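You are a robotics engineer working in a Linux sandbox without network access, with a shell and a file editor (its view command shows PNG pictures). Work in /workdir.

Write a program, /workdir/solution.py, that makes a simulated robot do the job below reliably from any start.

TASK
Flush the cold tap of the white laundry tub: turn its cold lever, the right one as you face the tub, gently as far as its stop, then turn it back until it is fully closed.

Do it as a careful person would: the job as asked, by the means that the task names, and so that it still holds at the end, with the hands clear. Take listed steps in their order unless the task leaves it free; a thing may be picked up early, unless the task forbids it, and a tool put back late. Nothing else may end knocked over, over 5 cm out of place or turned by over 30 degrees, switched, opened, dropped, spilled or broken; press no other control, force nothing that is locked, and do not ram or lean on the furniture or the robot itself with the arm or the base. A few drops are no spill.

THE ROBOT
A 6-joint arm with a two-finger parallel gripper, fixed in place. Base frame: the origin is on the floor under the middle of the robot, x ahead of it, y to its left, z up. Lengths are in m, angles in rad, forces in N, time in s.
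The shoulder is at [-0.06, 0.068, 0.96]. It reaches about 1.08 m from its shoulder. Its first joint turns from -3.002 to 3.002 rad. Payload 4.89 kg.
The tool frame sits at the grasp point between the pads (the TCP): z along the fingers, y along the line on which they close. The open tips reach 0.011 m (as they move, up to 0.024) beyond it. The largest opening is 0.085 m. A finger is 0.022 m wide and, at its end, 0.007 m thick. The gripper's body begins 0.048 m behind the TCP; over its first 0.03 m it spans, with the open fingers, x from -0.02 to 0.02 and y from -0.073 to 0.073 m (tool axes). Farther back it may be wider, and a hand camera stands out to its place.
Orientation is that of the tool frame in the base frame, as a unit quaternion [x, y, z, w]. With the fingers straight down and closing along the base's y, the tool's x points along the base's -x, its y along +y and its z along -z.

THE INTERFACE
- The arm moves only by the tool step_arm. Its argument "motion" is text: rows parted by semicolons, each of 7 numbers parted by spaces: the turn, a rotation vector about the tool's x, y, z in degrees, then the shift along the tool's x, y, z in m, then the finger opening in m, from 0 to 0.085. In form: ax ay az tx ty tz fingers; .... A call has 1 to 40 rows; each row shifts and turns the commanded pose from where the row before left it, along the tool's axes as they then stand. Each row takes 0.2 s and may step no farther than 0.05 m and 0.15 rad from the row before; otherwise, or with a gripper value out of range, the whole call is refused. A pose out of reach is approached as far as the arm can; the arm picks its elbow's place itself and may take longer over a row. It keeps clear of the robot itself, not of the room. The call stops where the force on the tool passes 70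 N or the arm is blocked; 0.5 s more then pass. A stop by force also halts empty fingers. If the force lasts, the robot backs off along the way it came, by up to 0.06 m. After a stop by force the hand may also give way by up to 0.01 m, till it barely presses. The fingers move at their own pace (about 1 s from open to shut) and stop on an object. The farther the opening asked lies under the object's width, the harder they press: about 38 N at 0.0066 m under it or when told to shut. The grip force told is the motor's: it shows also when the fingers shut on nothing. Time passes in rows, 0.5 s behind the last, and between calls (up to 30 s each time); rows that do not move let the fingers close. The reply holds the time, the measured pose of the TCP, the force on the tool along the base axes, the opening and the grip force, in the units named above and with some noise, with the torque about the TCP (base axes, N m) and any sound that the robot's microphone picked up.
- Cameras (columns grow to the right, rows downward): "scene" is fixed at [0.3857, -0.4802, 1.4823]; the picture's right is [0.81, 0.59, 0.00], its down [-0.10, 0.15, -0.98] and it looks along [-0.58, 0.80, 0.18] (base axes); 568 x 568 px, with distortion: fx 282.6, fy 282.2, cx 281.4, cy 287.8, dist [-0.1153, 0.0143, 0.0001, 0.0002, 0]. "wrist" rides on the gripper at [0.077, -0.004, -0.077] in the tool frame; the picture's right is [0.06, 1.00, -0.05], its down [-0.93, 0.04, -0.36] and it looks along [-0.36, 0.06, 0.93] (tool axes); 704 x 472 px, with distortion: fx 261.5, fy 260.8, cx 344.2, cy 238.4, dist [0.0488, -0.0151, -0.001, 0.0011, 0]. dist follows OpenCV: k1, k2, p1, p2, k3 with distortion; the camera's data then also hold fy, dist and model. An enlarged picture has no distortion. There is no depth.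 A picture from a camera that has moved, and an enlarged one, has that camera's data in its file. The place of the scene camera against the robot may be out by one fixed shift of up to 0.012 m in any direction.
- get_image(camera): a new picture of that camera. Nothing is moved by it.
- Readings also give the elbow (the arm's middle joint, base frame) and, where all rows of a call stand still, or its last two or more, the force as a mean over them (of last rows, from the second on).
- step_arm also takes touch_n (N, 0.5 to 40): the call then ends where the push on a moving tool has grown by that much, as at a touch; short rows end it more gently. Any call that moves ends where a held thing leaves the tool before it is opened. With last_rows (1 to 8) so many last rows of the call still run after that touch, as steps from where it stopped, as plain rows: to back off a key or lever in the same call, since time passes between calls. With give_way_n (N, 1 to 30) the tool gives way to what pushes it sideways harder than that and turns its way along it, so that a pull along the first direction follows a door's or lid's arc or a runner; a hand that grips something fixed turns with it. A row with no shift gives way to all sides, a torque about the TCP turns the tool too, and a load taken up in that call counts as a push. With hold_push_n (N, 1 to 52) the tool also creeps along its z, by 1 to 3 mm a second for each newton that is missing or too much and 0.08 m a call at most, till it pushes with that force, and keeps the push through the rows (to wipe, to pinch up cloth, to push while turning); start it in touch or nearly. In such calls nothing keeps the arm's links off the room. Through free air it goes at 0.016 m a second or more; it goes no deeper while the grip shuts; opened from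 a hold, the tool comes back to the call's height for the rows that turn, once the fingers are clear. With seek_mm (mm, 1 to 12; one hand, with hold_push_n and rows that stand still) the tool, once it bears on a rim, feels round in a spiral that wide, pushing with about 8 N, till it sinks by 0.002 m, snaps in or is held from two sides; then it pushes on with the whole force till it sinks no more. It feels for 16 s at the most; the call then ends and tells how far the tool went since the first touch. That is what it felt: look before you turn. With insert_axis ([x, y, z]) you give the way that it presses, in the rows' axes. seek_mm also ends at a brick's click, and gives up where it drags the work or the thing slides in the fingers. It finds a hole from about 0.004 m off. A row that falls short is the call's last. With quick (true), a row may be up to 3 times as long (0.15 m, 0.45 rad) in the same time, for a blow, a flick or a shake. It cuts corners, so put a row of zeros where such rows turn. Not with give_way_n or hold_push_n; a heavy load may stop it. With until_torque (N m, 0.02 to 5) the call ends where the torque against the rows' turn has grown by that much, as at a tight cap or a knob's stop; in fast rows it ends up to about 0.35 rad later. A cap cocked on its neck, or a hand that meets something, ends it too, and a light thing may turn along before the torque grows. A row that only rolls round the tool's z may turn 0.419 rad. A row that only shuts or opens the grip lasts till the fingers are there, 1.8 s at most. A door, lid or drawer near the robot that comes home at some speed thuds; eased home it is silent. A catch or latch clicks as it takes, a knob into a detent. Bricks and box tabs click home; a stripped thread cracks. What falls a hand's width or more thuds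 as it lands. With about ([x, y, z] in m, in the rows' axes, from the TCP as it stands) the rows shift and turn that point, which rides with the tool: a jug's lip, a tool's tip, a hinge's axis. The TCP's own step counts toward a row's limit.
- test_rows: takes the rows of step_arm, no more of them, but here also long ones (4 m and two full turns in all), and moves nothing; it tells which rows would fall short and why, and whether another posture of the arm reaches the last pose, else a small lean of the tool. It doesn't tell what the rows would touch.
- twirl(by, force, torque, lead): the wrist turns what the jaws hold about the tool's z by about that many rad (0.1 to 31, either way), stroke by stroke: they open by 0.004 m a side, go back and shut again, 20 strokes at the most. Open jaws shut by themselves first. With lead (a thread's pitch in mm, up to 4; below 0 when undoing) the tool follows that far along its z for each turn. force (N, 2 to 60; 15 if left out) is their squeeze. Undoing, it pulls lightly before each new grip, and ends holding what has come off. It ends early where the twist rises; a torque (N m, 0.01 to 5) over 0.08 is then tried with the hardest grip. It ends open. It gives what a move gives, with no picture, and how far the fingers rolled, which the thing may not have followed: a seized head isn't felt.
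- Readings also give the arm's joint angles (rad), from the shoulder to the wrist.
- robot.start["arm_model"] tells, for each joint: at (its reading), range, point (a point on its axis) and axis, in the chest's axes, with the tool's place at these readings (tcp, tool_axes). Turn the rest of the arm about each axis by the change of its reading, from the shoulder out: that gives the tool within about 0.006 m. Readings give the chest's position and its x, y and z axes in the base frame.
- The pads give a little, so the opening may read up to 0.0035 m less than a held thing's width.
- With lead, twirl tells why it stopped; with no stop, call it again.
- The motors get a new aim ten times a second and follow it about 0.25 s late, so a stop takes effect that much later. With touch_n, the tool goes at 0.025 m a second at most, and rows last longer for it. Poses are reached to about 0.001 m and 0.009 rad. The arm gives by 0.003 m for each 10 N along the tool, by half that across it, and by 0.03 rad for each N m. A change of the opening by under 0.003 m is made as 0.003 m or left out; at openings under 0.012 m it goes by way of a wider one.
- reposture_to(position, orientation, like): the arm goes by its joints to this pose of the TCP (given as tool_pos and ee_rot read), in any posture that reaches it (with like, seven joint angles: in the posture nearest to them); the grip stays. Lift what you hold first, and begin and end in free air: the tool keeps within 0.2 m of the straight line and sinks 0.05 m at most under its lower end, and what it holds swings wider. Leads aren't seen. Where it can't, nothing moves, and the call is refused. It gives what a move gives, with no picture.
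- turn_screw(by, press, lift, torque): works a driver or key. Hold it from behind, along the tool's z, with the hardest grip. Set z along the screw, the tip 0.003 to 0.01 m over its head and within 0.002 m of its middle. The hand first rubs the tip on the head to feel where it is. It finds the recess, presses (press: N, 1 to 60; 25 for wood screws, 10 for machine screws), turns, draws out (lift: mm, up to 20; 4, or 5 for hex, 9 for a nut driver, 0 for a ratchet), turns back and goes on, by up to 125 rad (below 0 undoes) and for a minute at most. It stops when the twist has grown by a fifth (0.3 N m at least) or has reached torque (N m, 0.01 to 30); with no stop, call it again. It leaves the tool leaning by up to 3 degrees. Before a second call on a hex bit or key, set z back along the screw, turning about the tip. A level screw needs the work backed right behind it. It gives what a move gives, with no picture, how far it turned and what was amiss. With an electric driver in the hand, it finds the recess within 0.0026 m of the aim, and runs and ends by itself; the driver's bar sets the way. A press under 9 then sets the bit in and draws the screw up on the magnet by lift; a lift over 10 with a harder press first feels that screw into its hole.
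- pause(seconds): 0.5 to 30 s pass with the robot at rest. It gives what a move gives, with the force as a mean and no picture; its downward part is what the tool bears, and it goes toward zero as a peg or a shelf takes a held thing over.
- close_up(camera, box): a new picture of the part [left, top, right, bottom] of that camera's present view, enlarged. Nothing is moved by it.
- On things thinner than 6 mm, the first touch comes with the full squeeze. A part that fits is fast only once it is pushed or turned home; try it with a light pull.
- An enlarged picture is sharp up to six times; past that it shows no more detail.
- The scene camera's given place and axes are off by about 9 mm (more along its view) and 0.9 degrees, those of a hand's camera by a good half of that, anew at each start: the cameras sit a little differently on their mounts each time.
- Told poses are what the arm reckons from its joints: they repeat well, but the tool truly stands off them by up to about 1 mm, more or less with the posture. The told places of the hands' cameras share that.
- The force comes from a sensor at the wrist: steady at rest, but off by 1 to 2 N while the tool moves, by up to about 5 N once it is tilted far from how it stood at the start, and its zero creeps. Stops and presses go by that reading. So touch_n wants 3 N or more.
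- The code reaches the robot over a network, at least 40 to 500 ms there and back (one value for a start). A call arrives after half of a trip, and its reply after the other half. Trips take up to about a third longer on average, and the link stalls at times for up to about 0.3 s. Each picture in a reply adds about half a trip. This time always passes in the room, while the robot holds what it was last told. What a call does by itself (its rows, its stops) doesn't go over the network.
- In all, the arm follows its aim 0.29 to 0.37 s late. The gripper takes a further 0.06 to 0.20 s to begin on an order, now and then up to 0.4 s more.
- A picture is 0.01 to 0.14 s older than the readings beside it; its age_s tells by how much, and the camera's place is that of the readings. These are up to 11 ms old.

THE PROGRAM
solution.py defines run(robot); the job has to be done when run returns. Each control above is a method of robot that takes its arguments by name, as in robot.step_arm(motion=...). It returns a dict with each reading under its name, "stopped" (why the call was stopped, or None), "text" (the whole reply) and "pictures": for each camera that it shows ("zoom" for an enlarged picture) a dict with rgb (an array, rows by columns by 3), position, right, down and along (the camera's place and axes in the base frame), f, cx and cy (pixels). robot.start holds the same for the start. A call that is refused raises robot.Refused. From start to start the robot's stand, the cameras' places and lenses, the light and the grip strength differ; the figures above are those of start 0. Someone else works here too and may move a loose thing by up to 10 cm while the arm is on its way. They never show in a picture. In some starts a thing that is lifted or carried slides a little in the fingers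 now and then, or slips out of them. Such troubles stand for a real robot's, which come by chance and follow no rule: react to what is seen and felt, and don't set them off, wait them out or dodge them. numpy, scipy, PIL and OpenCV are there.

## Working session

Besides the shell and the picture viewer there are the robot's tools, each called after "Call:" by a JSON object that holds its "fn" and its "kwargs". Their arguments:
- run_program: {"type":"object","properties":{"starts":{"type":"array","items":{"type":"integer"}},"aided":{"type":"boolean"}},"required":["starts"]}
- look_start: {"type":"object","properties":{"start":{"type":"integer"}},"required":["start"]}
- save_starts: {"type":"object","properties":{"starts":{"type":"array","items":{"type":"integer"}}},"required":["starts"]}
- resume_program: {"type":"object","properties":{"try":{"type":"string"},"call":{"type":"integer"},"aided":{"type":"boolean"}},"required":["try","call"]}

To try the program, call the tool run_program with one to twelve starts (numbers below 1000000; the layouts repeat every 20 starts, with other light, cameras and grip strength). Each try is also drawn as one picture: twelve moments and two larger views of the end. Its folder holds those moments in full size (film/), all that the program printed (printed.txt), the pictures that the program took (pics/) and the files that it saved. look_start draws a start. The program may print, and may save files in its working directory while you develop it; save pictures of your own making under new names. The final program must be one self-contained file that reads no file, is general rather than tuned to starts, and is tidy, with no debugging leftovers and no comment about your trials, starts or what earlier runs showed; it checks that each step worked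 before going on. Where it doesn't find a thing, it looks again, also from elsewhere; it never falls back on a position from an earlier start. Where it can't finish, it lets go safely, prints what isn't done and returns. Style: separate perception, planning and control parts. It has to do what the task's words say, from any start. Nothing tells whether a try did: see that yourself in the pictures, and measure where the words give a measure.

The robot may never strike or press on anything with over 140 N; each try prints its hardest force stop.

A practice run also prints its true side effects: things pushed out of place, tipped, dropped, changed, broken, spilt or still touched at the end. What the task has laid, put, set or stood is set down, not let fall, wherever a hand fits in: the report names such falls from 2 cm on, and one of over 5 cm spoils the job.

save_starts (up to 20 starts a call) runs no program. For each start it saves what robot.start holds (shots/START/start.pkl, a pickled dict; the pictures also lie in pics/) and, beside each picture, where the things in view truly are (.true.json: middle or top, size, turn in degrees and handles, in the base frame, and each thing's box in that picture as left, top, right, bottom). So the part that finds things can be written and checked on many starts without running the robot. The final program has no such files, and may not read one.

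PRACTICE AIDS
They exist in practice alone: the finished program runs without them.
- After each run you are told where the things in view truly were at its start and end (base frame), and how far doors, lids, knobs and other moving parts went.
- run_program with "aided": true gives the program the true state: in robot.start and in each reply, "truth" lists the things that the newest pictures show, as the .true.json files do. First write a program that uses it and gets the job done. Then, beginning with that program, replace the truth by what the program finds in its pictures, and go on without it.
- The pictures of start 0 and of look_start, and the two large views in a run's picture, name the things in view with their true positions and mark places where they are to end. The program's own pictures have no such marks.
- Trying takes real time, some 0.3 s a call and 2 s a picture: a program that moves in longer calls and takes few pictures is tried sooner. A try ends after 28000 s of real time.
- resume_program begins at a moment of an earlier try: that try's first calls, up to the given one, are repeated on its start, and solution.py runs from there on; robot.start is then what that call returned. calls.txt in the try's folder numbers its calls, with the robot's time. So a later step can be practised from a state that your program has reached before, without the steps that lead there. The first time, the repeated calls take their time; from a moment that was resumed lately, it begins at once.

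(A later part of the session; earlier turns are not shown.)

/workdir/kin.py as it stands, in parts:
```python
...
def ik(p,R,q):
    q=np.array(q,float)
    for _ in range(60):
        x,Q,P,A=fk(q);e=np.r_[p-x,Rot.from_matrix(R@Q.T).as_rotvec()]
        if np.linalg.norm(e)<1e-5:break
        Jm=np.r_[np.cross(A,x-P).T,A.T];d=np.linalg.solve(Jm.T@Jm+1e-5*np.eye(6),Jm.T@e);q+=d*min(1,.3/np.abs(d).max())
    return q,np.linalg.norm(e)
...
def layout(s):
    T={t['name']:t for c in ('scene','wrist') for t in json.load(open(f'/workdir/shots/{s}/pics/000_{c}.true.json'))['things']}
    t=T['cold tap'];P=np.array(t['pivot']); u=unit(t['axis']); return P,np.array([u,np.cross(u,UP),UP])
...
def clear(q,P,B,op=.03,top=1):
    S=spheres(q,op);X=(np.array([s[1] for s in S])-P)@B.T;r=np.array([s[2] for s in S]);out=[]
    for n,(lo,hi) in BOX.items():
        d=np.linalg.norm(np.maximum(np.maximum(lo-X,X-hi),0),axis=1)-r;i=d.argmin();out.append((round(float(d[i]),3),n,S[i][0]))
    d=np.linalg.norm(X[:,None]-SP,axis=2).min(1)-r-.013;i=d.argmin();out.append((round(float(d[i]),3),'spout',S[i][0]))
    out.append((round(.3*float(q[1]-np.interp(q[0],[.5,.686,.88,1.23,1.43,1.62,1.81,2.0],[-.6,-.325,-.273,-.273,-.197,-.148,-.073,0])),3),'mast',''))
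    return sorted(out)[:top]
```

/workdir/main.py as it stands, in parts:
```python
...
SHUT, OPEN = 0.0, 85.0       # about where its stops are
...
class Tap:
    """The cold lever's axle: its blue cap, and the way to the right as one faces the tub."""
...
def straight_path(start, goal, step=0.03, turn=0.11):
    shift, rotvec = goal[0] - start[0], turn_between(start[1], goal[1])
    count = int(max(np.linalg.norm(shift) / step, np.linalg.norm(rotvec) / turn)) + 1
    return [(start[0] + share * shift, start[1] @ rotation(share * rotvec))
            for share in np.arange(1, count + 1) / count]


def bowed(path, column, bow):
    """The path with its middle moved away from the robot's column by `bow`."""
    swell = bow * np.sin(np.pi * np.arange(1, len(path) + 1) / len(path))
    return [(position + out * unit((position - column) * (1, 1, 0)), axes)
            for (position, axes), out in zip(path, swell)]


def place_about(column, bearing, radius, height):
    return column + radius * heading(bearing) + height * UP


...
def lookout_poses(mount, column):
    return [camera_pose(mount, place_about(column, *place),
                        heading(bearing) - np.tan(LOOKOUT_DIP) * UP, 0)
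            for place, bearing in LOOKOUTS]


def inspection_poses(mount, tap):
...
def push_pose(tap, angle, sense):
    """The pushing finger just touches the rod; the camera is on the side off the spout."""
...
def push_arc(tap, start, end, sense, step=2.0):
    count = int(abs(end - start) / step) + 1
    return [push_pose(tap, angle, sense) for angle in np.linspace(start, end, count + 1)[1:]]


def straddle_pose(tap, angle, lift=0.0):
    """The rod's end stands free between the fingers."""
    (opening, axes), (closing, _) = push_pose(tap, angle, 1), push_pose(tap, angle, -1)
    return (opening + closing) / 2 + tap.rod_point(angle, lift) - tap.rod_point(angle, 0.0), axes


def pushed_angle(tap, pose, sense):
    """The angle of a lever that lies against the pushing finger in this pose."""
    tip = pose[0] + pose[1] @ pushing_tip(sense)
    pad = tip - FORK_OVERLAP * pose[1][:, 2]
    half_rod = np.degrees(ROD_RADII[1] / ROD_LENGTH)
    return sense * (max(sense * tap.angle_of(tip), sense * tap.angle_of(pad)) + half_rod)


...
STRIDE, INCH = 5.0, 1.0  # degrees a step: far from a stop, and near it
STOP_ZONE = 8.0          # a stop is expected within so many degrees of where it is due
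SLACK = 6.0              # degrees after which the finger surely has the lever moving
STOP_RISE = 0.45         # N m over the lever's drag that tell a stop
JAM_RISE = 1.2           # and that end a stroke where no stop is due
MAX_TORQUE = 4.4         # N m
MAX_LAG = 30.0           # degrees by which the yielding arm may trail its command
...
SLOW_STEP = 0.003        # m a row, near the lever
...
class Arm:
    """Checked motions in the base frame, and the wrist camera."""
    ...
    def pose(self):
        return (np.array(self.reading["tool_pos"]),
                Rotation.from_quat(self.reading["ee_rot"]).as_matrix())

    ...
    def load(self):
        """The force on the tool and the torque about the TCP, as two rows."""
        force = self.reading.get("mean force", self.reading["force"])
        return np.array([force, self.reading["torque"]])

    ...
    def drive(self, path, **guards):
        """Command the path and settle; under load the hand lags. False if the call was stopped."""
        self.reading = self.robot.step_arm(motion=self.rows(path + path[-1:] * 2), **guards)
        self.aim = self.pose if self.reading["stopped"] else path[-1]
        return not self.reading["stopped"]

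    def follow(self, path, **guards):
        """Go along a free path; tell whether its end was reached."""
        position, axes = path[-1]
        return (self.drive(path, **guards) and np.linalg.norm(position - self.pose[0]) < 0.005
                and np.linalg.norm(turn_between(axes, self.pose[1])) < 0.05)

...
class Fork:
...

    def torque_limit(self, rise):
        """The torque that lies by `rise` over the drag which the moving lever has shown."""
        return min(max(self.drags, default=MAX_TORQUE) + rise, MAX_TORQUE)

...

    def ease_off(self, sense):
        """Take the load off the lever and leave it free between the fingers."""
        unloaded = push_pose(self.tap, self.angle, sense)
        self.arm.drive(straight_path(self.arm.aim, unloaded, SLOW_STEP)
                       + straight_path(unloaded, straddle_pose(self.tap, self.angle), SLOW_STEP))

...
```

```bash
cd /workdir && tail -n +10 runs/010_start1/steps.txt | cut -c1-130 | head -84; echo; tail -n +10 runs/010_start7/steps.txt | cut -c1-130 | sed -n '18,36p;55,80p'
```

```text
31.0  err 0.6 0.010 op 0.0422 
36.0 {'touch_n': 6.0} err 1.0 0.010 op 0.0422 
38.2  err 0.9 0.010 op 0.0422 aim -0.9 at -0.4 T 0.28 F [-2.   1.4 -0.3] tip [-0.1 -0.4] 
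40.0  err 5.7 0.007 op 0.0432 aim 4.3 at 0.5 T 1.79 F [-20.3   0.7  -3. ] tip [-0.1 -0.5] 
41.8  err 6.3 0.010 op 0.0432 aim 9.5 at 5.3 T 1.92 F [-21.2  -1.2  -4.1] tip [-0.4 -0.3] 
43.6  err 6.1 0.007 op 0.0432 aim 14.7 at 10.6 T 1.90 F [-20.9  -2.9  -4.7] tip [-1.  -0.4] 
45.4  err 5.8 0.003 op 0.0432 aim 19.8 at 16.0 T 2.00 F [-21.3  -4.4  -4.1] tip [-1.2 -0.5] 
47.2  err 6.4 0.006 op 0.0432 aim 24.9 at 20.7 T 1.88 F [-20.7  -5.9  -4.2] tip [-1.5 -0.4] 
49.0  err 6.1 0.003 op 0.0432 aim 29.9 at 26.0 T 1.92 F [-20.8  -6.9  -4.1] tip [-2.1 -0.3] 
50.9  err 6.7 0.008 op 0.0432 aim 35.0 at 30.6 T 1.93 F [-20.9  -7.5  -4.9] tip [-2.1 -0.6] 
52.6  err 6.6 0.004 op 0.0432 aim 40.0 at 35.8 T 1.92 F [-20.5  -9.   -4.6] tip [-2.2 -0.5] 
54.5  err 6.3 0.005 op 0.0432 aim 44.7 at 40.6 T 2.01 F [-21.   -8.9  -3.8] tip [-2.  -0.5] 
56.3  err 7.2 0.006 op 0.0436 aim 49.1 at 44.4 T 2.02 F [-21.1  -9.5  -4.2] tip [-2.  -0.4] 
58.1  err 8.1 0.015 op 0.0436 aim 53.9 at 48.2 T 2.02 F [-23.4 -10.8  -4.2] tip [-2.  -0.4] 
59.9  err 9.5 0.017 op 0.0436 aim 58.9 at 51.5 T 2.11 F [-25.7 -11.2  -4.8] tip [-1.8 -0.5] 
61.7  err 9.9 0.022 op 0.0436 aim 63.9 at 55.6 T 2.05 F [-25.6 -11.7  -5.5] tip [-1.7 -0.3] 
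63.5  err 10.2 0.022 op 0.0439 aim 68.9 at 60.1 T 2.03 F [-25.6 -10.9  -3.9] tip [-1.6 -0.3] 
65.3  err 10.2 0.020 op 0.0439 aim 73.9 at 65.1 T 2.05 F [-25.7  -9.9  -3.9] tip [-1.6 -0.3] 
67.1  err 10.9 0.025 op 0.0439 aim 78.9 at 69.4 T 2.08 F [-25.7 -10.3  -4.6] tip [-1.4 -0.4] 
68.9  err 11.2 0.026 op 0.0439 aim 83.9 at 74.1 T 2.20 F [-26.3  -9.9  -4.4] tip [-1.5 -0.7] 
70.5  err 11.0 0.026 op 0.0439 aim 86.8 at 77.1 T 2.18 F [-26.3  -9.9  -4. ] tip [-1.3 -0.5] 
71.9  err 11.0 0.026 op 0.0439 aim 87.8 at 78.2 T 2.21 F [-26.2 -11.3  -4.2] tip [-1.2 -0.5] 
73.3  err 11.6 0.029 op 0.0439 aim 88.8 at 78.6 T 2.17 F [-26.5  -8.5  -3.3] tip [-1.2 -0.5] 
74.8  err 11.5 0.030 op 0.0439 aim 89.8 at 79.7 T 2.11 F [-26.3  -8.4  -3. ] tip [-1.2 -0.4] 
76.2  err 11.2 0.030 op 0.0439 aim 90.8 at 80.9 T 2.16 F [-26.4  -9.3  -3.2] tip [-1.3 -0.6] 
77.6  err 11.4 0.030 op 0.0439 aim 91.8 at 81.7 T 2.13 F [-26.2  -9.2  -3.2] tip [-1.1 -0.5] 
79.0  err 11.3 0.030 op 0.0439 aim 92.8 at 82.8 T 2.10 F [-26.   -9.7  -3.1] tip [-1.2 -0.3] 
80.4  err 11.5 0.030 op 0.0439 aim 93.8 at 83.6 T 2.16 F [-26.2 -10.4  -3. ] tip [-1.  -0.7] 
81.8  err 12.2 0.031 op 0.0439 aim 94.8 at 84.0 T 2.16 F [-26.6  -7.4  -2.1] tip [-1.  -0.6] 
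83.2  err 12.1 0.031 op 0.0439 aim 95.8 at 85.0 T 2.15 F [-26.6  -7.6  -1.8] tip [-0.9 -0.4] 
84.6  err 12.1 0.031 op 0.0439 aim 96.8 at 86.0 T 2.15 F [-26.6  -7.9  -1.9] tip [-1.  -0.7] 
86.0  err 12.9 0.033 op 0.0439 aim 97.8 at 86.3 T 2.25 F [-27.9  -8.2  -2.2] tip [-1.  -0.7] 
87.4  err 14.0 0.037 op 0.0446 aim 98.8 at 86.3 T 2.42 F [-30.1  -8.3  -2.3] tip [-0.9 -0.7] 
88.8  err 14.8 0.040 op 0.0446 aim 99.8 at 86.6 T 2.55 F [-32.   -8.4  -2.3] tip [-0.9 -0.7] 
90.2  err 15.9 0.044 op 0.0446 aim 100.8 at 86.6 T 2.69 F [-34.   -8.4  -2.3] tip [-0.9 -0.6] 
93.9  err 1.8 0.006 op 0.0422 aim 78.1 at 78.9 T 0.05 F [ 0.4  0.2 -0.5] tip [-7.6 -0.8] 
96.3  err 1.9 0.007 op 0.0422 aim 87.6 at 87.7 T 0.04 F [ 0.2  0.1 -0.6] tip [ 1.5 -1.3] 
98.1  err 4.6 0.011 op 0.0429 aim 82.3 at 85.3 T -0.75 F [10.8  0.3 -0.8] tip [ 1.4 -0.8] 
99.9  err 7.0 0.013 op 0.0432 aim 77.1 at 81.8 T -1.71 F [21.5  0.2  0.4] tip [ 1.1 -0.7] 
101.7  err 7.0 0.014 op 0.0432 aim 71.9 at 76.6 T -1.81 F [21.6 -0.3  0.9] tip [ 0.6 -1.1] 
103.5  err 7.4 0.010 op 0.0436 aim 66.8 at 71.8 T -1.63 F [21.1 -0.8  2.3] tip [ 0.2 -0.7] 
105.3  err 7.5 0.012 op 0.0436 aim 61.7 at 66.8 T -1.82 F [21.8 -1.7  2.6] tip [-0.2 -0.6] 
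107.1  err 7.5 0.012 op 0.0436 aim 56.7 at 61.7 T -1.86 F [21.7 -2.4  1.7] tip [-0.4 -0.7] 
108.9  err 7.8 0.013 op 0.0436 aim 51.6 at 56.8 T -1.88 F [21.9 -2.3  3.8] tip [-0.7 -0.9] 
110.7  err 7.7 0.013 op 0.0436 aim 46.6 at 51.8 T -1.89 F [22. -3.  4.] tip [-0.4 -0.7] 
112.5  err 6.6 0.011 op 0.0436 aim 41.7 at 46.1 T -1.90 F [21.8 -3.5  3.9] tip [-0.7 -0.9] 
114.3  err 7.7 0.015 op 0.0436 aim 37.3 at 42.4 T -1.85 F [21.8 -3.6  5. ] tip [-0.8 -0.8] 
116.1  err 8.6 0.015 op 0.0436 aim 32.6 at 38.7 T -1.91 F [23.2 -4.   5.8] tip [-0.6 -0.8] 
117.9  err 9.9 0.025 op 0.0439 aim 27.6 at 35.2 T -1.84 F [26.  -3.4  4.5] tip [-0.9 -0.6] 
119.7  err 9.9 0.027 op 0.0439 aim 22.6 at 30.8 T -1.87 F [26.5 -2.5  5.8] tip [-0.6 -0.8] 
121.5  err 8.9 0.029 op 0.0439 aim 17.6 at 25.5 T -1.89 F [26.5 -4.4  5.7] tip [-0.6 -0.7] 
123.3  err 9.7 0.028 op 0.0439 aim 12.6 at 21.1 T -1.97 F [26.6 -4.2  8. ] tip [-0.4 -0.8] 
125.1  err 9.2 0.026 op 0.0439 aim 7.6 at 15.7 T -1.92 F [26.4 -4.5  7.1] tip [-0.2 -1. ] 
126.9  err 9.6 0.027 op 0.0439 aim 2.6 at 11.1 T -1.95 F [26.4 -5.2  6.6] tip [-0.4 -0.7] 
128.5  err 9.3 0.030 op 0.0439 aim -0.4 at 7.8 T -1.93 F [26.5 -4.7  7. ] tip [-0.4 -0.7] 
129.9  err 9.3 0.030 op 0.0439 aim -1.4 at 6.9 T -1.84 F [26.1 -5.5  6.8] tip [-0.1 -0.8] 
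131.3  err 9.9 0.030 op 0.0439 aim -2.4 at 6.3 T -1.87 F [26.1 -4.8  8.5] tip [-0.2 -0.8] 
132.7  err 9.8 0.030 op 0.0439 aim -3.4 at 5.2 T -1.89 F [26.2 -5.5  7.2] tip [-0.2 -0.9] 
134.1  err 9.8 0.030 op 0.0439 aim -4.4 at 4.3 T -1.89 F [26.2 -6.2  7.5] tip [-0.4 -0.8] 
135.5  err 9.6 0.030 op 0.0439 aim -5.4 at 3.1 T -1.94 F [26.3 -6.9  7.6] tip [-0.1 -0.8] 
136.9  err 9.8 0.030 op 0.0439 aim -6.4 at 2.3 T -1.94 F [26.4 -7.   8.2] tip [-0.3 -0.7] 
138.3  err 10.0 0.030 op 0.0439 aim -7.4 at 1.5 T -1.92 F [26.6 -5.6  8.5] tip [-0.2 -0.6] 
139.7  err 10.0 0.030 op 0.0439 aim -8.4 at 0.4 T -1.89 F [26.5 -5.8  8.4] tip [-0.3 -0.7] 
141.1  err 10.4 0.030 op 0.0439 aim -9.4 at -0.3 T -1.95 F [26.6 -6.   7.7] tip [-0.1 -0.8] 
142.6  err 10.9 0.034 op 0.0446 aim -10.4 at -0.7 T -2.07 F [29.  -6.   9.9] tip [-0.  -0.8] 
144.0  err 11.8 0.037 op 0.0446 aim -11.4 at -0.9 T -2.32 F [31.9 -6.3  9. ] tip [ 0.2 -0.6] 
145.4  err 12.8 0.038 op 0.0449 aim -12.4 at -1.0 T -2.47 F [34.3 -6.4 11.5] tip [ 0.2 -0.6] 
146.8  err 14.0 0.041 op 0.0449 aim -13.4 at -1.0 T -2.60 F [36.2 -4.7 10.2] tip [ 0.2 -0.6] 
148.2  err 14.9 0.045 op 0.0449 aim -14.4 at -1.2 T -2.84 F [39.6 -4.7 11.1] tip [ 0.2 -0.6] 
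151.6  err 2.4 0.009 op 0.0422 aim 7.4 at 8.7 T 0.10 F [-0.1  0.5  0. ] tip [-9.8 -1.5] 
156.6 {'touch_n': 6.0} err 2.6 0.009 op 0.0422 aim 1.1 at 2.1 T 0.08 F [-0.2 -0.5  0.2] tip [45.7  6.3] 
159.9  err 0.8 0.005 op 0.0422 aim 42.4 at 42.6 T 0.28 F [-0.6  0.2 -0.7] tip [ 89.9 106.2] 
163.2  err 0.6 0.003 op 0.0422 aim 38.6 at 38.5 T 0.33 F [-1.   0.4 -0.1] tip [97.3 58.3] 
167.5  err 0.5 0.007 op 0.0422 aim 37.0 at 36.9 T -0.06 F [ 0.3  0.3 -0. ] tip [80.5 73.7] 
171.2  err 0.9 0.006 op 0.0422 aim 32.3 at 32.4 T 0.22 F [-0.2  0.4 -1.3] tip [ 88.6 116.1] 
173.5  err 0.4 0.004 op 0.0422 aim 33.3 at 33.3 T 0.15 F [-0.2 -0.4 -0.1] tip [87.5 56.7] 
180.6  err 1.2 0.006 op 0.0422 aim 34.1 at 34.1 T -0.11 F [ 0.2 -0.8  2. ] tip [238.5 218.7] 

80.1  err 7.1 0.020 op 0.0423 aim 72.9 at 66.7 T 0.86 F [-12.9  -1.4   1.3] tip [ 0.1 -0.5] 
82.1  err 6.8 0.021 op 0.0423 aim 77.9 at 71.9 T 0.82 F [-12.5  -1.3   1.5] tip [ 0.4 -0.3] 
84.2  err 7.3 0.024 op 0.0423 aim 82.9 at 76.5 T 1.00 F [-13.7  -0.5   3. ] tip [ 0.3 -0.3] 
85.9  err 7.1 0.021 op 0.0427 aim 83.9 at 77.6 T 1.01 F [-13.7  -0.6   3.1] tip [ 0.4 -0.3] 
87.6  err 7.9 0.018 op 0.0427 aim 84.9 at 78.0 T 1.02 F [-13.7  -1.3   3.1] tip [ 0.3 -0.3] 
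89.5  err 7.5 0.021 op 0.0427 aim 85.9 at 79.3 T 0.92 F [-13.6  -0.2   3.2] tip [ 0.3 -0.3] 
91.2  err 7.2 0.021 op 0.0427 aim 86.9 at 80.5 T 0.80 F [-12.9  -0.6   3.1] tip [ 0.4 -0.2] 
93.0  err 7.8 0.023 op 0.0427 aim 87.9 at 81.0 T 0.83 F [-13.3   1.7   5. ] tip [ 0.5 -0.2] 
94.7  err 8.1 0.022 op 0.0423 aim 88.9 at 81.8 T 0.83 F [-13.2   1.6   2.2] tip [ 0.5 -0.4] 
96.3  err 7.2 0.021 op 0.0423 aim 89.9 at 83.6 T 0.94 F [-13.7   1.4   2.9] tip [ 0.6 -0.4] 
98.0  err 7.1 0.021 op 0.0423 aim 90.9 at 84.7 T 0.84 F [-13.4   1.5   2.6] tip [ 0.6 -0.3] 
99.6  err 7.1 0.021 op 0.0423 aim 91.9 at 85.7 T 0.92 F [-13.8   1.5   1.9] tip [ 0.5 -0.5] 
101.3  err 7.9 0.024 op 0.0427 aim 92.9 at 85.9 T 1.05 F [-15.4   0.8   1.5] tip [ 0.5 -0.5] 
102.9  err 9.0 0.025 op 0.0427 aim 93.9 at 86.0 T 1.22 F [-17.7   0.7   1.3] tip [ 0.7 -0.4] 
104.7  err 10.1 0.030 op 0.0427 aim 94.9 at 86.0 T 1.33 F [-19.4   0.8   1.3] tip [ 0.7 -0.4] 
106.3  err 11.2 0.031 op 0.0427 aim 95.9 at 86.0 T 1.46 F [-20.9   0.8   1.3] tip [ 0.7 -0.5] 
108.0  err 12.3 0.034 op 0.0430 aim 96.9 at 86.0 T 1.57 F [-22.5   0.9   1.3] tip [ 0.7 -0.5] 
111.5  err 1.6 0.002 op 0.0420 aim 77.4 at 77.4 T -0.19 F [0.9 0.7 2.1] tip [-9.5 -1.3] 
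114.9  err 2.3 0.002 op 0.0420 aim 87.0 at 87.3 T -0.07 F [ 0.5 -0.3  1.8] tip [-0.2 -2.2] 
153.2  err 4.4 0.013 op 0.0427 aim 2.5 at 5.2 T -1.00 F [14.1 -7.1  1.6] tip [-2.3 -1.9] 
155.0  err 4.3 0.013 op 0.0427 aim 1.5 at 4.1 T -0.88 F [13.8 -7.1  2.1] tip [-2.3 -1.9] 
156.6  err 4.6 0.014 op 0.0427 aim 0.5 at 3.6 T -0.88 F [13.5 -6.6  1.9] tip [-2.2 -1.9] 
158.3  err 4.2 0.015 op 0.0427 aim -0.5 at 2.2 T -0.99 F [13.8 -7.1  2.7] tip [-2. -2.] 
159.9  err 4.3 0.015 op 0.0427 aim -1.5 at 1.3 T -0.90 F [13.7 -7.   2.5] tip [-2.2 -2. ] 
161.6  err 4.2 0.015 op 0.0427 aim -2.5 at 0.3 T -0.91 F [13.6 -7.8  2.5] tip [-2. -2.] 
163.3  err 5.0 0.015 op 0.0427 aim -3.5 at 0.2 T -0.88 F [13.5 -7.9  2.5] tip [-2. -2.] 
165.0  err 5.8 0.020 op 0.0430 aim -4.5 at 0.0 T -1.27 F [18.8 -8.8  4.9] tip [-2. -2.] 
166.7  err 6.6 0.024 op 0.0430 aim -5.5 at -0.1 T -1.45 F [22.1 -9.   6.7] tip [-2.1 -1.9] 
168.4  err 7.6 0.027 op 0.0430 aim -6.5 at -0.1 T -1.53 F [22.9 -8.9  4.5] tip [-2.  -1.9] 
170.0  err 8.4 0.030 op 0.0437 aim -7.5 at -0.3 T -1.83 F [27.3 -8.9  6.8] tip [-2.  -1.9] 
173.4  err 2.5 0.005 op 0.0420 aim 8.5 at 7.8 T 0.10 F [-0.3  0.2  0.6] tip [-9.6 -2.2] 
178.6 {'touch_n': 6.0} err 2.5 0.005 op 0.0420 aim 2.1 at 1.0 T 0.21 F [-0.6  0.   0.8] tip [44.8  6.9] 
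182.4  err 0.8 0.005 op 0.0420 aim 42.6 at 42.8 T -0.10 F [0.7 0.1 1.8] tip [92.9 92.4] 
186.8  err 0.7 0.004 op 0.0420 aim 35.4 at 35.4 T -0.12 F [ 0.6 -0.6  1.6] tip [97.2 50.1] 
192.4  err 0.4 0.008 op 0.0420 aim 39.2 at 39.2 T 0.07 F [-0.2 -0.3  1.3] tip [78.5 62.3] 
197.2  err 0.7 0.004 op 0.0420 aim 36.0 at 35.8 T -0.31 F [ 1.2 -0.1  2.3] tip [ 80.4 113.2] 
200.8  err 0.6 0.002 op 0.0420 aim 37.3 at 37.3 T -0.28 F [ 0.7 -0.3  1.2] tip [79.6 54.8] 
209.2  err 0.6 0.002 op 0.0420 aim 34.2 at 34.1 T 0.60 F [-1.2  0.4  0.5] tip [238.  256.3] 
```

View /workdir/runs/010_start1/film.png

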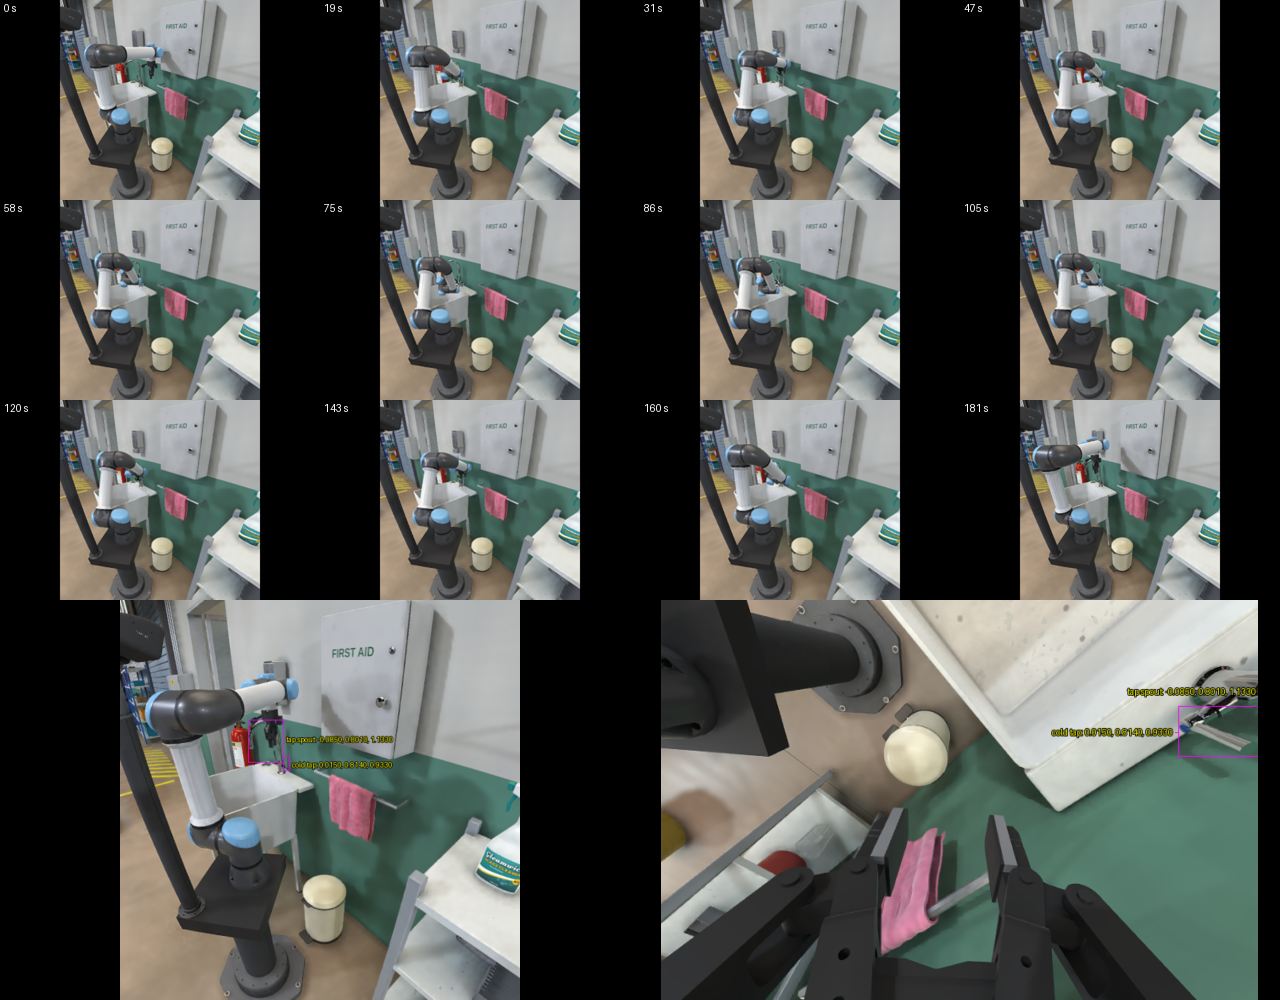

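```bash
cd /workdir && tail -n +10 runs/010_start7/steps.txt | cut -c1-130 | sed -n '1,17p;36,56p'; echo; tail -n +10 runs/010_start0/steps.txt | awk '{for(i=1;i<=NF;i++) if($i=="at") printf "%s:%s ", $(i+1), $(i+3)}'; echo; tail -n +10 runs/010_start5/steps.txt | awk '{for(i=1;i<=NF;i++) if($i=="at") printf "%s:%s ", $(i+1), $(i+3)}'
```

```text
41.4  err 0.8 0.008 op 0.0420 
46.6 {'touch_n': 6.0} err 0.9 0.004 op 0.0420 
49.1  err 1.8 0.004 op 0.0420 aim -2.0 at -2.4 T 0.04 F [-0.1 -0.3  0.9] tip [-0.8 -1.4] 
51.1  err 4.2 0.009 op 0.0423 aim 3.3 at 0.5 T 1.11 F [-12.    0.9  -2.1] tip [ 0.7 -1.1] 
53.1  err 3.9 0.009 op 0.0423 aim 8.5 at 5.9 T 0.95 F [-11.    0.3  -1.9] tip [ 0.5 -1.2] 
55.1  err 4.0 0.003 op 0.0423 aim 13.7 at 11.0 T 1.03 F [-11.3  -0.9  -2. ] tip [ 0.  -0.9] 
57.1  err 3.8 0.001 op 0.0423 aim 18.8 at 16.3 T 0.93 F [-10.8  -1.1  -0.1] tip [-0.3 -0.6] 
59.1  err 4.2 0.005 op 0.0423 aim 23.9 at 21.1 T 0.87 F [-10.   -0.8  -0.7] tip [-0.3 -0.7] 
61.1  err 3.9 0.006 op 0.0423 aim 28.9 at 26.4 T 1.02 F [-11.2  -2.6  -0.9] tip [-0.5 -0.5] 
63.4  err 3.6 0.004 op 0.0423 aim 34.0 at 31.5 T 1.10 F [-11.3  -2.8  -0.5] tip [-0.4 -0.3] 
65.5  err 5.0 0.004 op 0.0423 aim 39.0 at 35.7 T 0.83 F [-10.8  -3.3   0.3] tip [-0.5 -0.6] 
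67.5  err 4.1 0.008 op 0.0423 aim 43.8 at 41.0 T 0.82 F [-10.2  -3.2   0.7] tip [-0.3 -0.6] 
69.5  err 4.8 0.007 op 0.0423 aim 48.2 at 45.0 T 0.95 F [-11.1  -3.6   1.7] tip [-0.5 -0.4] 
71.6  err 6.7 0.013 op 0.0423 aim 52.9 at 48.1 T 0.95 F [-12.8  -3.4  -0. ] tip [-0.2 -0.5] 
73.8  err 6.9 0.013 op 0.0423 aim 57.9 at 52.3 T 0.85 F [-12.8  -3.7   0.8] tip [ 0.  -0.5] 
75.8  err 7.0 0.012 op 0.0423 aim 62.9 at 57.0 T 0.78 F [-12.5  -3.8   1.1] tip [-0.1 -0.5] 
78.0  err 6.9 0.020 op 0.0423 aim 67.9 at 61.9 T 0.83 F [-12.6  -1.2   0.7] tip [ 0.1 -0.3] 
114.9  err 2.3 0.002 op 0.0420 aim 87.0 at 87.3 T -0.07 F [ 0.5 -0.3  1.8] tip [-0.2 -2.2] 
116.9  err 4.5 0.001 op 0.0423 aim 81.7 at 84.4 T -1.16 F [11.9  1.3  1.1] tip [-0.7 -1.9] 
118.9  err 3.9 0.003 op 0.0423 aim 76.5 at 78.6 T -1.30 F [12.6 -0.4  1. ] tip [-1.2 -2.1] 
121.0  err 3.1 0.002 op 0.0423 aim 71.3 at 72.8 T -1.25 F [12.6 -1.  -1.2] tip [-1.2 -1.9] 
123.1  err 4.2 0.005 op 0.0423 aim 66.2 at 68.5 T -1.16 F [12.3 -0.9  0.1] tip [-1.7 -1.9] 
125.3  err 3.9 0.006 op 0.0423 aim 61.1 at 63.0 T -0.97 F [11.4 -1.8 -0.1] tip [-2.2 -2. ] 
127.3  err 4.4 0.005 op 0.0423 aim 56.1 at 58.3 T -1.07 F [11.9 -3.5  0.9] tip [-2.5 -1.6] 
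129.5  err 3.8 0.003 op 0.0423 aim 51.1 at 52.6 T -1.22 F [12.3 -3.5 -0. ] tip [-2.4 -1.8] 
131.5  err 4.1 0.003 op 0.0423 aim 46.0 at 47.7 T -1.10 F [11.8 -3.9  1.5] tip [-2.7 -1.8] 
133.6  err 4.5 0.002 op 0.0423 aim 41.2 at 43.3 T -1.05 F [11.7 -5.2  0.6] tip [-2.9 -1.8] 
135.6  err 5.1 0.009 op 0.0423 aim 36.8 at 39.3 T -1.08 F [14.6 -4.7  1.6] tip [-2.6 -2. ] 
137.6  err 5.6 0.012 op 0.0423 aim 32.1 at 35.5 T -1.14 F [14.9 -4.5  0.5] tip [-2.6 -1.7] 
139.6  err 5.4 0.014 op 0.0423 aim 27.1 at 30.9 T -1.10 F [14.5 -5.8  0.3] tip [-2.5 -1.7] 
141.8  err 5.2 0.015 op 0.0423 aim 22.1 at 25.6 T -0.99 F [14.2 -6.2  1.5] tip [-2.6 -1.9] 
143.9  err 5.3 0.010 op 0.0427 aim 17.1 at 20.7 T -1.13 F [14.8 -6.   1. ] tip [-2.5 -2. ] 
146.0  err 5.3 0.016 op 0.0427 aim 12.1 at 15.6 T -0.99 F [14.  -6.6  1.9] tip [-2.6 -2. ] 
148.1  err 5.0 0.013 op 0.0427 aim 7.1 at 10.6 T -0.95 F [13.8 -7.9  0.7] tip [-2.4 -1.8] 
149.9  err 4.2 0.011 op 0.0423 aim 4.5 at 7.0 T -0.96 F [13.6 -7.1  1.9] tip [-2.2 -2. ] 
151.5  err 4.3 0.018 op 0.0427 aim 3.5 at 6.4 T -0.95 F [13.7 -6.7  1.1] tip [-2. -2.] 
153.2  err 4.4 0.013 op 0.0427 aim 2.5 at 5.2 T -1.00 F [14.1 -7.1  1.6] tip [-2.3 -1.9] 
155.0  err 4.3 0.013 op 0.0427 aim 1.5 at 4.1 T -0.88 F [13.8 -7.1  2.1] tip [-2.3 -1.9] 

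-2.2:-0.01 2.4:0.22 7.2:0.26 13.2:0.19 18.4:0.37 23.4:0.46 28.8:0.29 33.6:0.26 38.9:0.49 43.5:0.44 47.8:0.36 51.9:0.35 56.6:0.12 61.6:0.40 66.8:0.35 72.3:0.40 76.0:0.29 77.1:0.40 78.2:0.33 78.8:0.41 80.4:0.33 81.3:0.42 82.3:0.33 83.1:0.31 84.0:0.37 84.8:0.35 85.4:0.47 85.5:0.57 85.7:0.68 85.7:0.77 85.9:0.90 86.0:1.04 78.0:-0.02 88.0:-0.09 82.9:-0.50 77.4:-0.56 72.7:-0.52 67.4:-0.51 62.3:-0.42 57.2:-0.50 52.2:-0.45 47.0:-0.54 42.0:-0.52 37.6:-0.38 33.2:-0.53 28.3:-0.52 23.5:-0.48 18.2:-0.52 13.2:-0.54 8.5:-0.50 7.1:-0.46 5.7:-0.37 5.2:-0.47 4.0:-0.47 3.1:-0.44 1.7:-0.48 0.8:-0.40 0.7:-0.50 0.5:-0.66 0.3:-0.84 0.1:-1.02 9.0:-0.03 2.2:-0.31 40.2:-0.24 33.9:-0.31 37.1:-0.29 38.0:-0.39 38.5:-0.23 46.5:-0.45 
-0.8:0.04 1.5:0.89 4.8:1.55 9.8:1.48 14.9:1.53 19.8:1.54 24.8:1.51 29.5:1.52 34.4:1.62 38.6:1.53 43.0:1.58 47.2:1.53 50.9:1.52 54.6:1.54 58.6:1.46 63.6:1.51 68.3:1.48 73.7:1.49 76.8:1.47 77.7:1.48 78.1:1.54 78.7:1.54 80.1:1.53 80.7:1.55 82.4:1.54 83.0:1.54 84.3:1.50 85.0:1.51 85.8:1.51 85.8:1.65 85.9:1.83 85.9:1.92 86.1:2.08 75.7:-0.07 86.9:-0.45 86.1:-1.57 81.1:-1.63 76.1:-1.65 70.6:-1.69 65.3:-1.57 60.1:-1.59 54.8:-1.69 49.8:-1.65 45.1:-1.61 40.9:-1.70 37.5:-1.57 33.1:-1.69 28.3:-1.54 23.4:-1.69 18.1:-1.64 13.4:-1.69 7.9:-1.66 7.2:-1.72 5.6:-1.66 4.8:-1.69 3.7:-1.65 3.1:-1.62 2.0:-1.63 1.3:-1.60 0.2:-1.73 0.2:-1.87 0.1:-2.10 0.0:-2.30 6.6:-0.05 1.1:-0.19 40.8:0.22 32.1:0.14 39.3:-0.03 40.4:0.02 41.6:-0.18 40.5:-0.38 
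```

```bash
cd /workdir && python - <<'EOF'
s=open('main.py').read()
a=s.index('    def torque_limit'); b=s.index('    def ease_off')
s=s[:a]+'''    def resists(self, torque, rise):
        """Whether this torque lies by `rise` over the drag that the lever showed lately."""
        return bool(self.drags) and torque > np.median(self.drags[-5:]) + rise

    def turn_to_stop(self, stop):
        """Push the lever toward SHUT or OPEN until it stalls; tell whether that was its stop."""
        sense = 1 if stop == OPEN else -1
        start = lead = self.angle
        going = self.arm.drive(
            straight_path(self.arm.aim, push_pose(self.tap, lead, sense), SLOW_STEP))
        stalled = False
        while going and not stalled and sense * (self.angle - stop) < STOP_ZONE:
            step = np.clip(sense * (stop - self.angle) - STOP_ZONE, INCH, STRIDE)
            going = self.arm.drive(push_arc(self.tap, lead, lead + sense * step, sense))
            lead += sense * step
            before, self.angle = self.angle, pushed_angle(self.tap, self.arm.pose, sense)
            torque = sense * self.torque()
            if sense * (self.angle - before) < step / 2:
                stalled = self.resists(torque, STOP_RISE if step == INCH else JAM_RISE)
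            elif sense * (self.angle - start) > SLACK:
                self.drags.append(torque)
            going = going and torque < MAX_TORQUE and abs(lead - self.angle) < MAX_LAG
        self.ease_off(sense)
        return stalled and abs(self.angle - stop) < STOP_ZONE

'''+s[b:]
s=s.replace('STOP_RISE = 0.45         #','STOP_RISE = 0.4          #')
s=s.replace('np.linalg.norm(position - self.pose[0]) < 0.005','np.linalg.norm(position - self.pose[0]) < 0.008')
open('main.py','w').write(s)
EOF
cat main.py hook.py > solution.py
cat > k7.py <<'EOF'
from kin import *
import main as m
class R:pass
def go(q,a,b,P,B,col,op):
    W=(9,);E=0
    for p in m.bowed(m.straight_path(a,b),col,-0.01):
        q,e=ik(*p,q);E=max(E,e);W=min(W,min(x for x in clear(q,P,B,op,12) if x[1]!='mast'))
    return q,W,E
res={}
for s in range(20):
    r=R();r.start=pickle.load(open(f'shots/{s}/start.pkl','rb'));arm=m.Arm(r)
    P,B=layout(s);tap=m.Tap(P+.032*B[0],B[0]);col=arm.column
    rest=(m.place_about(col,*m.REST),arm.pose[1]);L=m.lookout_poses(arm.mount,col);I=m.inspection_poses(arm.mount,tap)
    N={'rest':rest,**{f'L{i}':p for i,p in enumerate(L)},**{f'I{i}':p for i,p in enumerate(I)},**{f'S{a}':m.straddle_pose(tap,a,m.FORK_LIFT) for a in (0,40,85)}}
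    q0,_=ik(*rest,np.array(r.start['joint angles'])[J]);Q={'rest':q0};prev='rest'
    for n in list(N)[1:]:
        Q[n],_,_=go(Q[prev],N[prev],N[n],P,B,col,.085);prev=n
    for a,b in [('S0','rest'),('S40','rest'),('S85','rest'),('I4','S40'),('I4','S85'),('S85','I0'),('S40','I0'),('S0','I0'),('I4','S0'),('I4','rest'),('L5','L0')]+[('I4',f'L{i}') for i in range(6)]+[(f'L{i}','I0') for i in range(6)]+[(f'L{i}','rest') for i in range(6)]:
        q,W,E=go(Q[a],N[a],N[b],P,B,col,.042 if 'S' in a+b else .085)
        res.setdefault((a,b),[]).append((W,s,round(E,4),round(float(np.abs(q-Q[b]).max()),2)))
for k,v in res.items():print(k,min(v)[:2],max(x[2] for x in v),max(x[3] for x in v))
EOF
python k7.py
```

```text
('S0', 'rest') ((0.026, 'wall', 'finger'), 1) 0.0 0.0
('S40', 'rest') ((0.055, 'spout', 'w3'), 0) 0.0 0.0
('S85', 'rest') ((0.076, 'spout', 'w3'), 6) 0.0 0.0
('I4', 'S40') ((0.055, 'spout', 'w3'), 0) 0.0 0.0
('I4', 'S85') ((0.069, 'rimR', 'w1'), 0) 0.0 0.0
('S85', 'I0') ((0.08, 'rimR', 'w2'), 0) 0.0 0.0
('S40', 'I0') ((0.068, 'spout', 'w3'), 6) 0.0 0.0
('S0', 'I0') ((0.029, 'wall', 'finger'), 1) 0.0 0.0
('I4', 'S0') ((0.016, 'wall', 'finger'), 0) 0.0 0.0
('I4', 'rest') ((0.07, 'spout', 'w3'), 6) 0.0 0.0
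('L5', 'L0') ((0.1, 'spout', 'finger'), 16) 0.0 0.0
('I4', 'L0') ((0.075, 'spout', 'w3'), 6) 0.0 0.0
('I4', 'L1') ((0.07, 'spout', 'w3'), 6) 0.0 0.0
('I4', 'L2') ((0.071, 'spout', 'w3'), 6) 0.0 0.0
('I4', 'L3') ((0.078, 'spout', 'w3'), 6) 0.0 0.0
('I4', 'L4') ((0.074, 'spout', 'w3'), 6) 0.0 0.0
('I4', 'L5') ((0.071, 'spout', 'w3'), 6) 0.0 0.0
('L0', 'I0') ((0.091, 'cab', 'w1'), 3) 0.0 0.0
('L1', 'I0') ((0.084, 'spout', 'finger'), 16) 0.0 0.0
('L2', 'I0') ((0.09, 'spout', 'finger'), 16) 0.0 0.0
('L3', 'I0') ((0.091, 'cab', 'w1'), 3) 0.0 0.0
('L4', 'I0') ((0.091, 'cab', 'w1'), 3) 0.0 0.0
('L5', 'I0') ((0.091, 'cab', 'w1'), 3) 0.0 0.0
('L0', 'rest') ((0.08, 'cab', 'w1'), 1) 0.0 0.0
('L1', 'rest') ((0.08, 'cab', 'w1'), 1) 0.0 0.0
('L2', 'rest') ((0.08, 'cab', 'w1'), 1) 0.0 0.0
('L3', 'rest') ((0.08, 'cab', 'w1'), 1) 0.0 0.0
('L4', 'rest') ((0.08, 'cab', 'w1'), 1) 0.0 0.0
('L5', 'rest') ((0.08, 'cab', 'w1'), 1) 0.0 0.0
```

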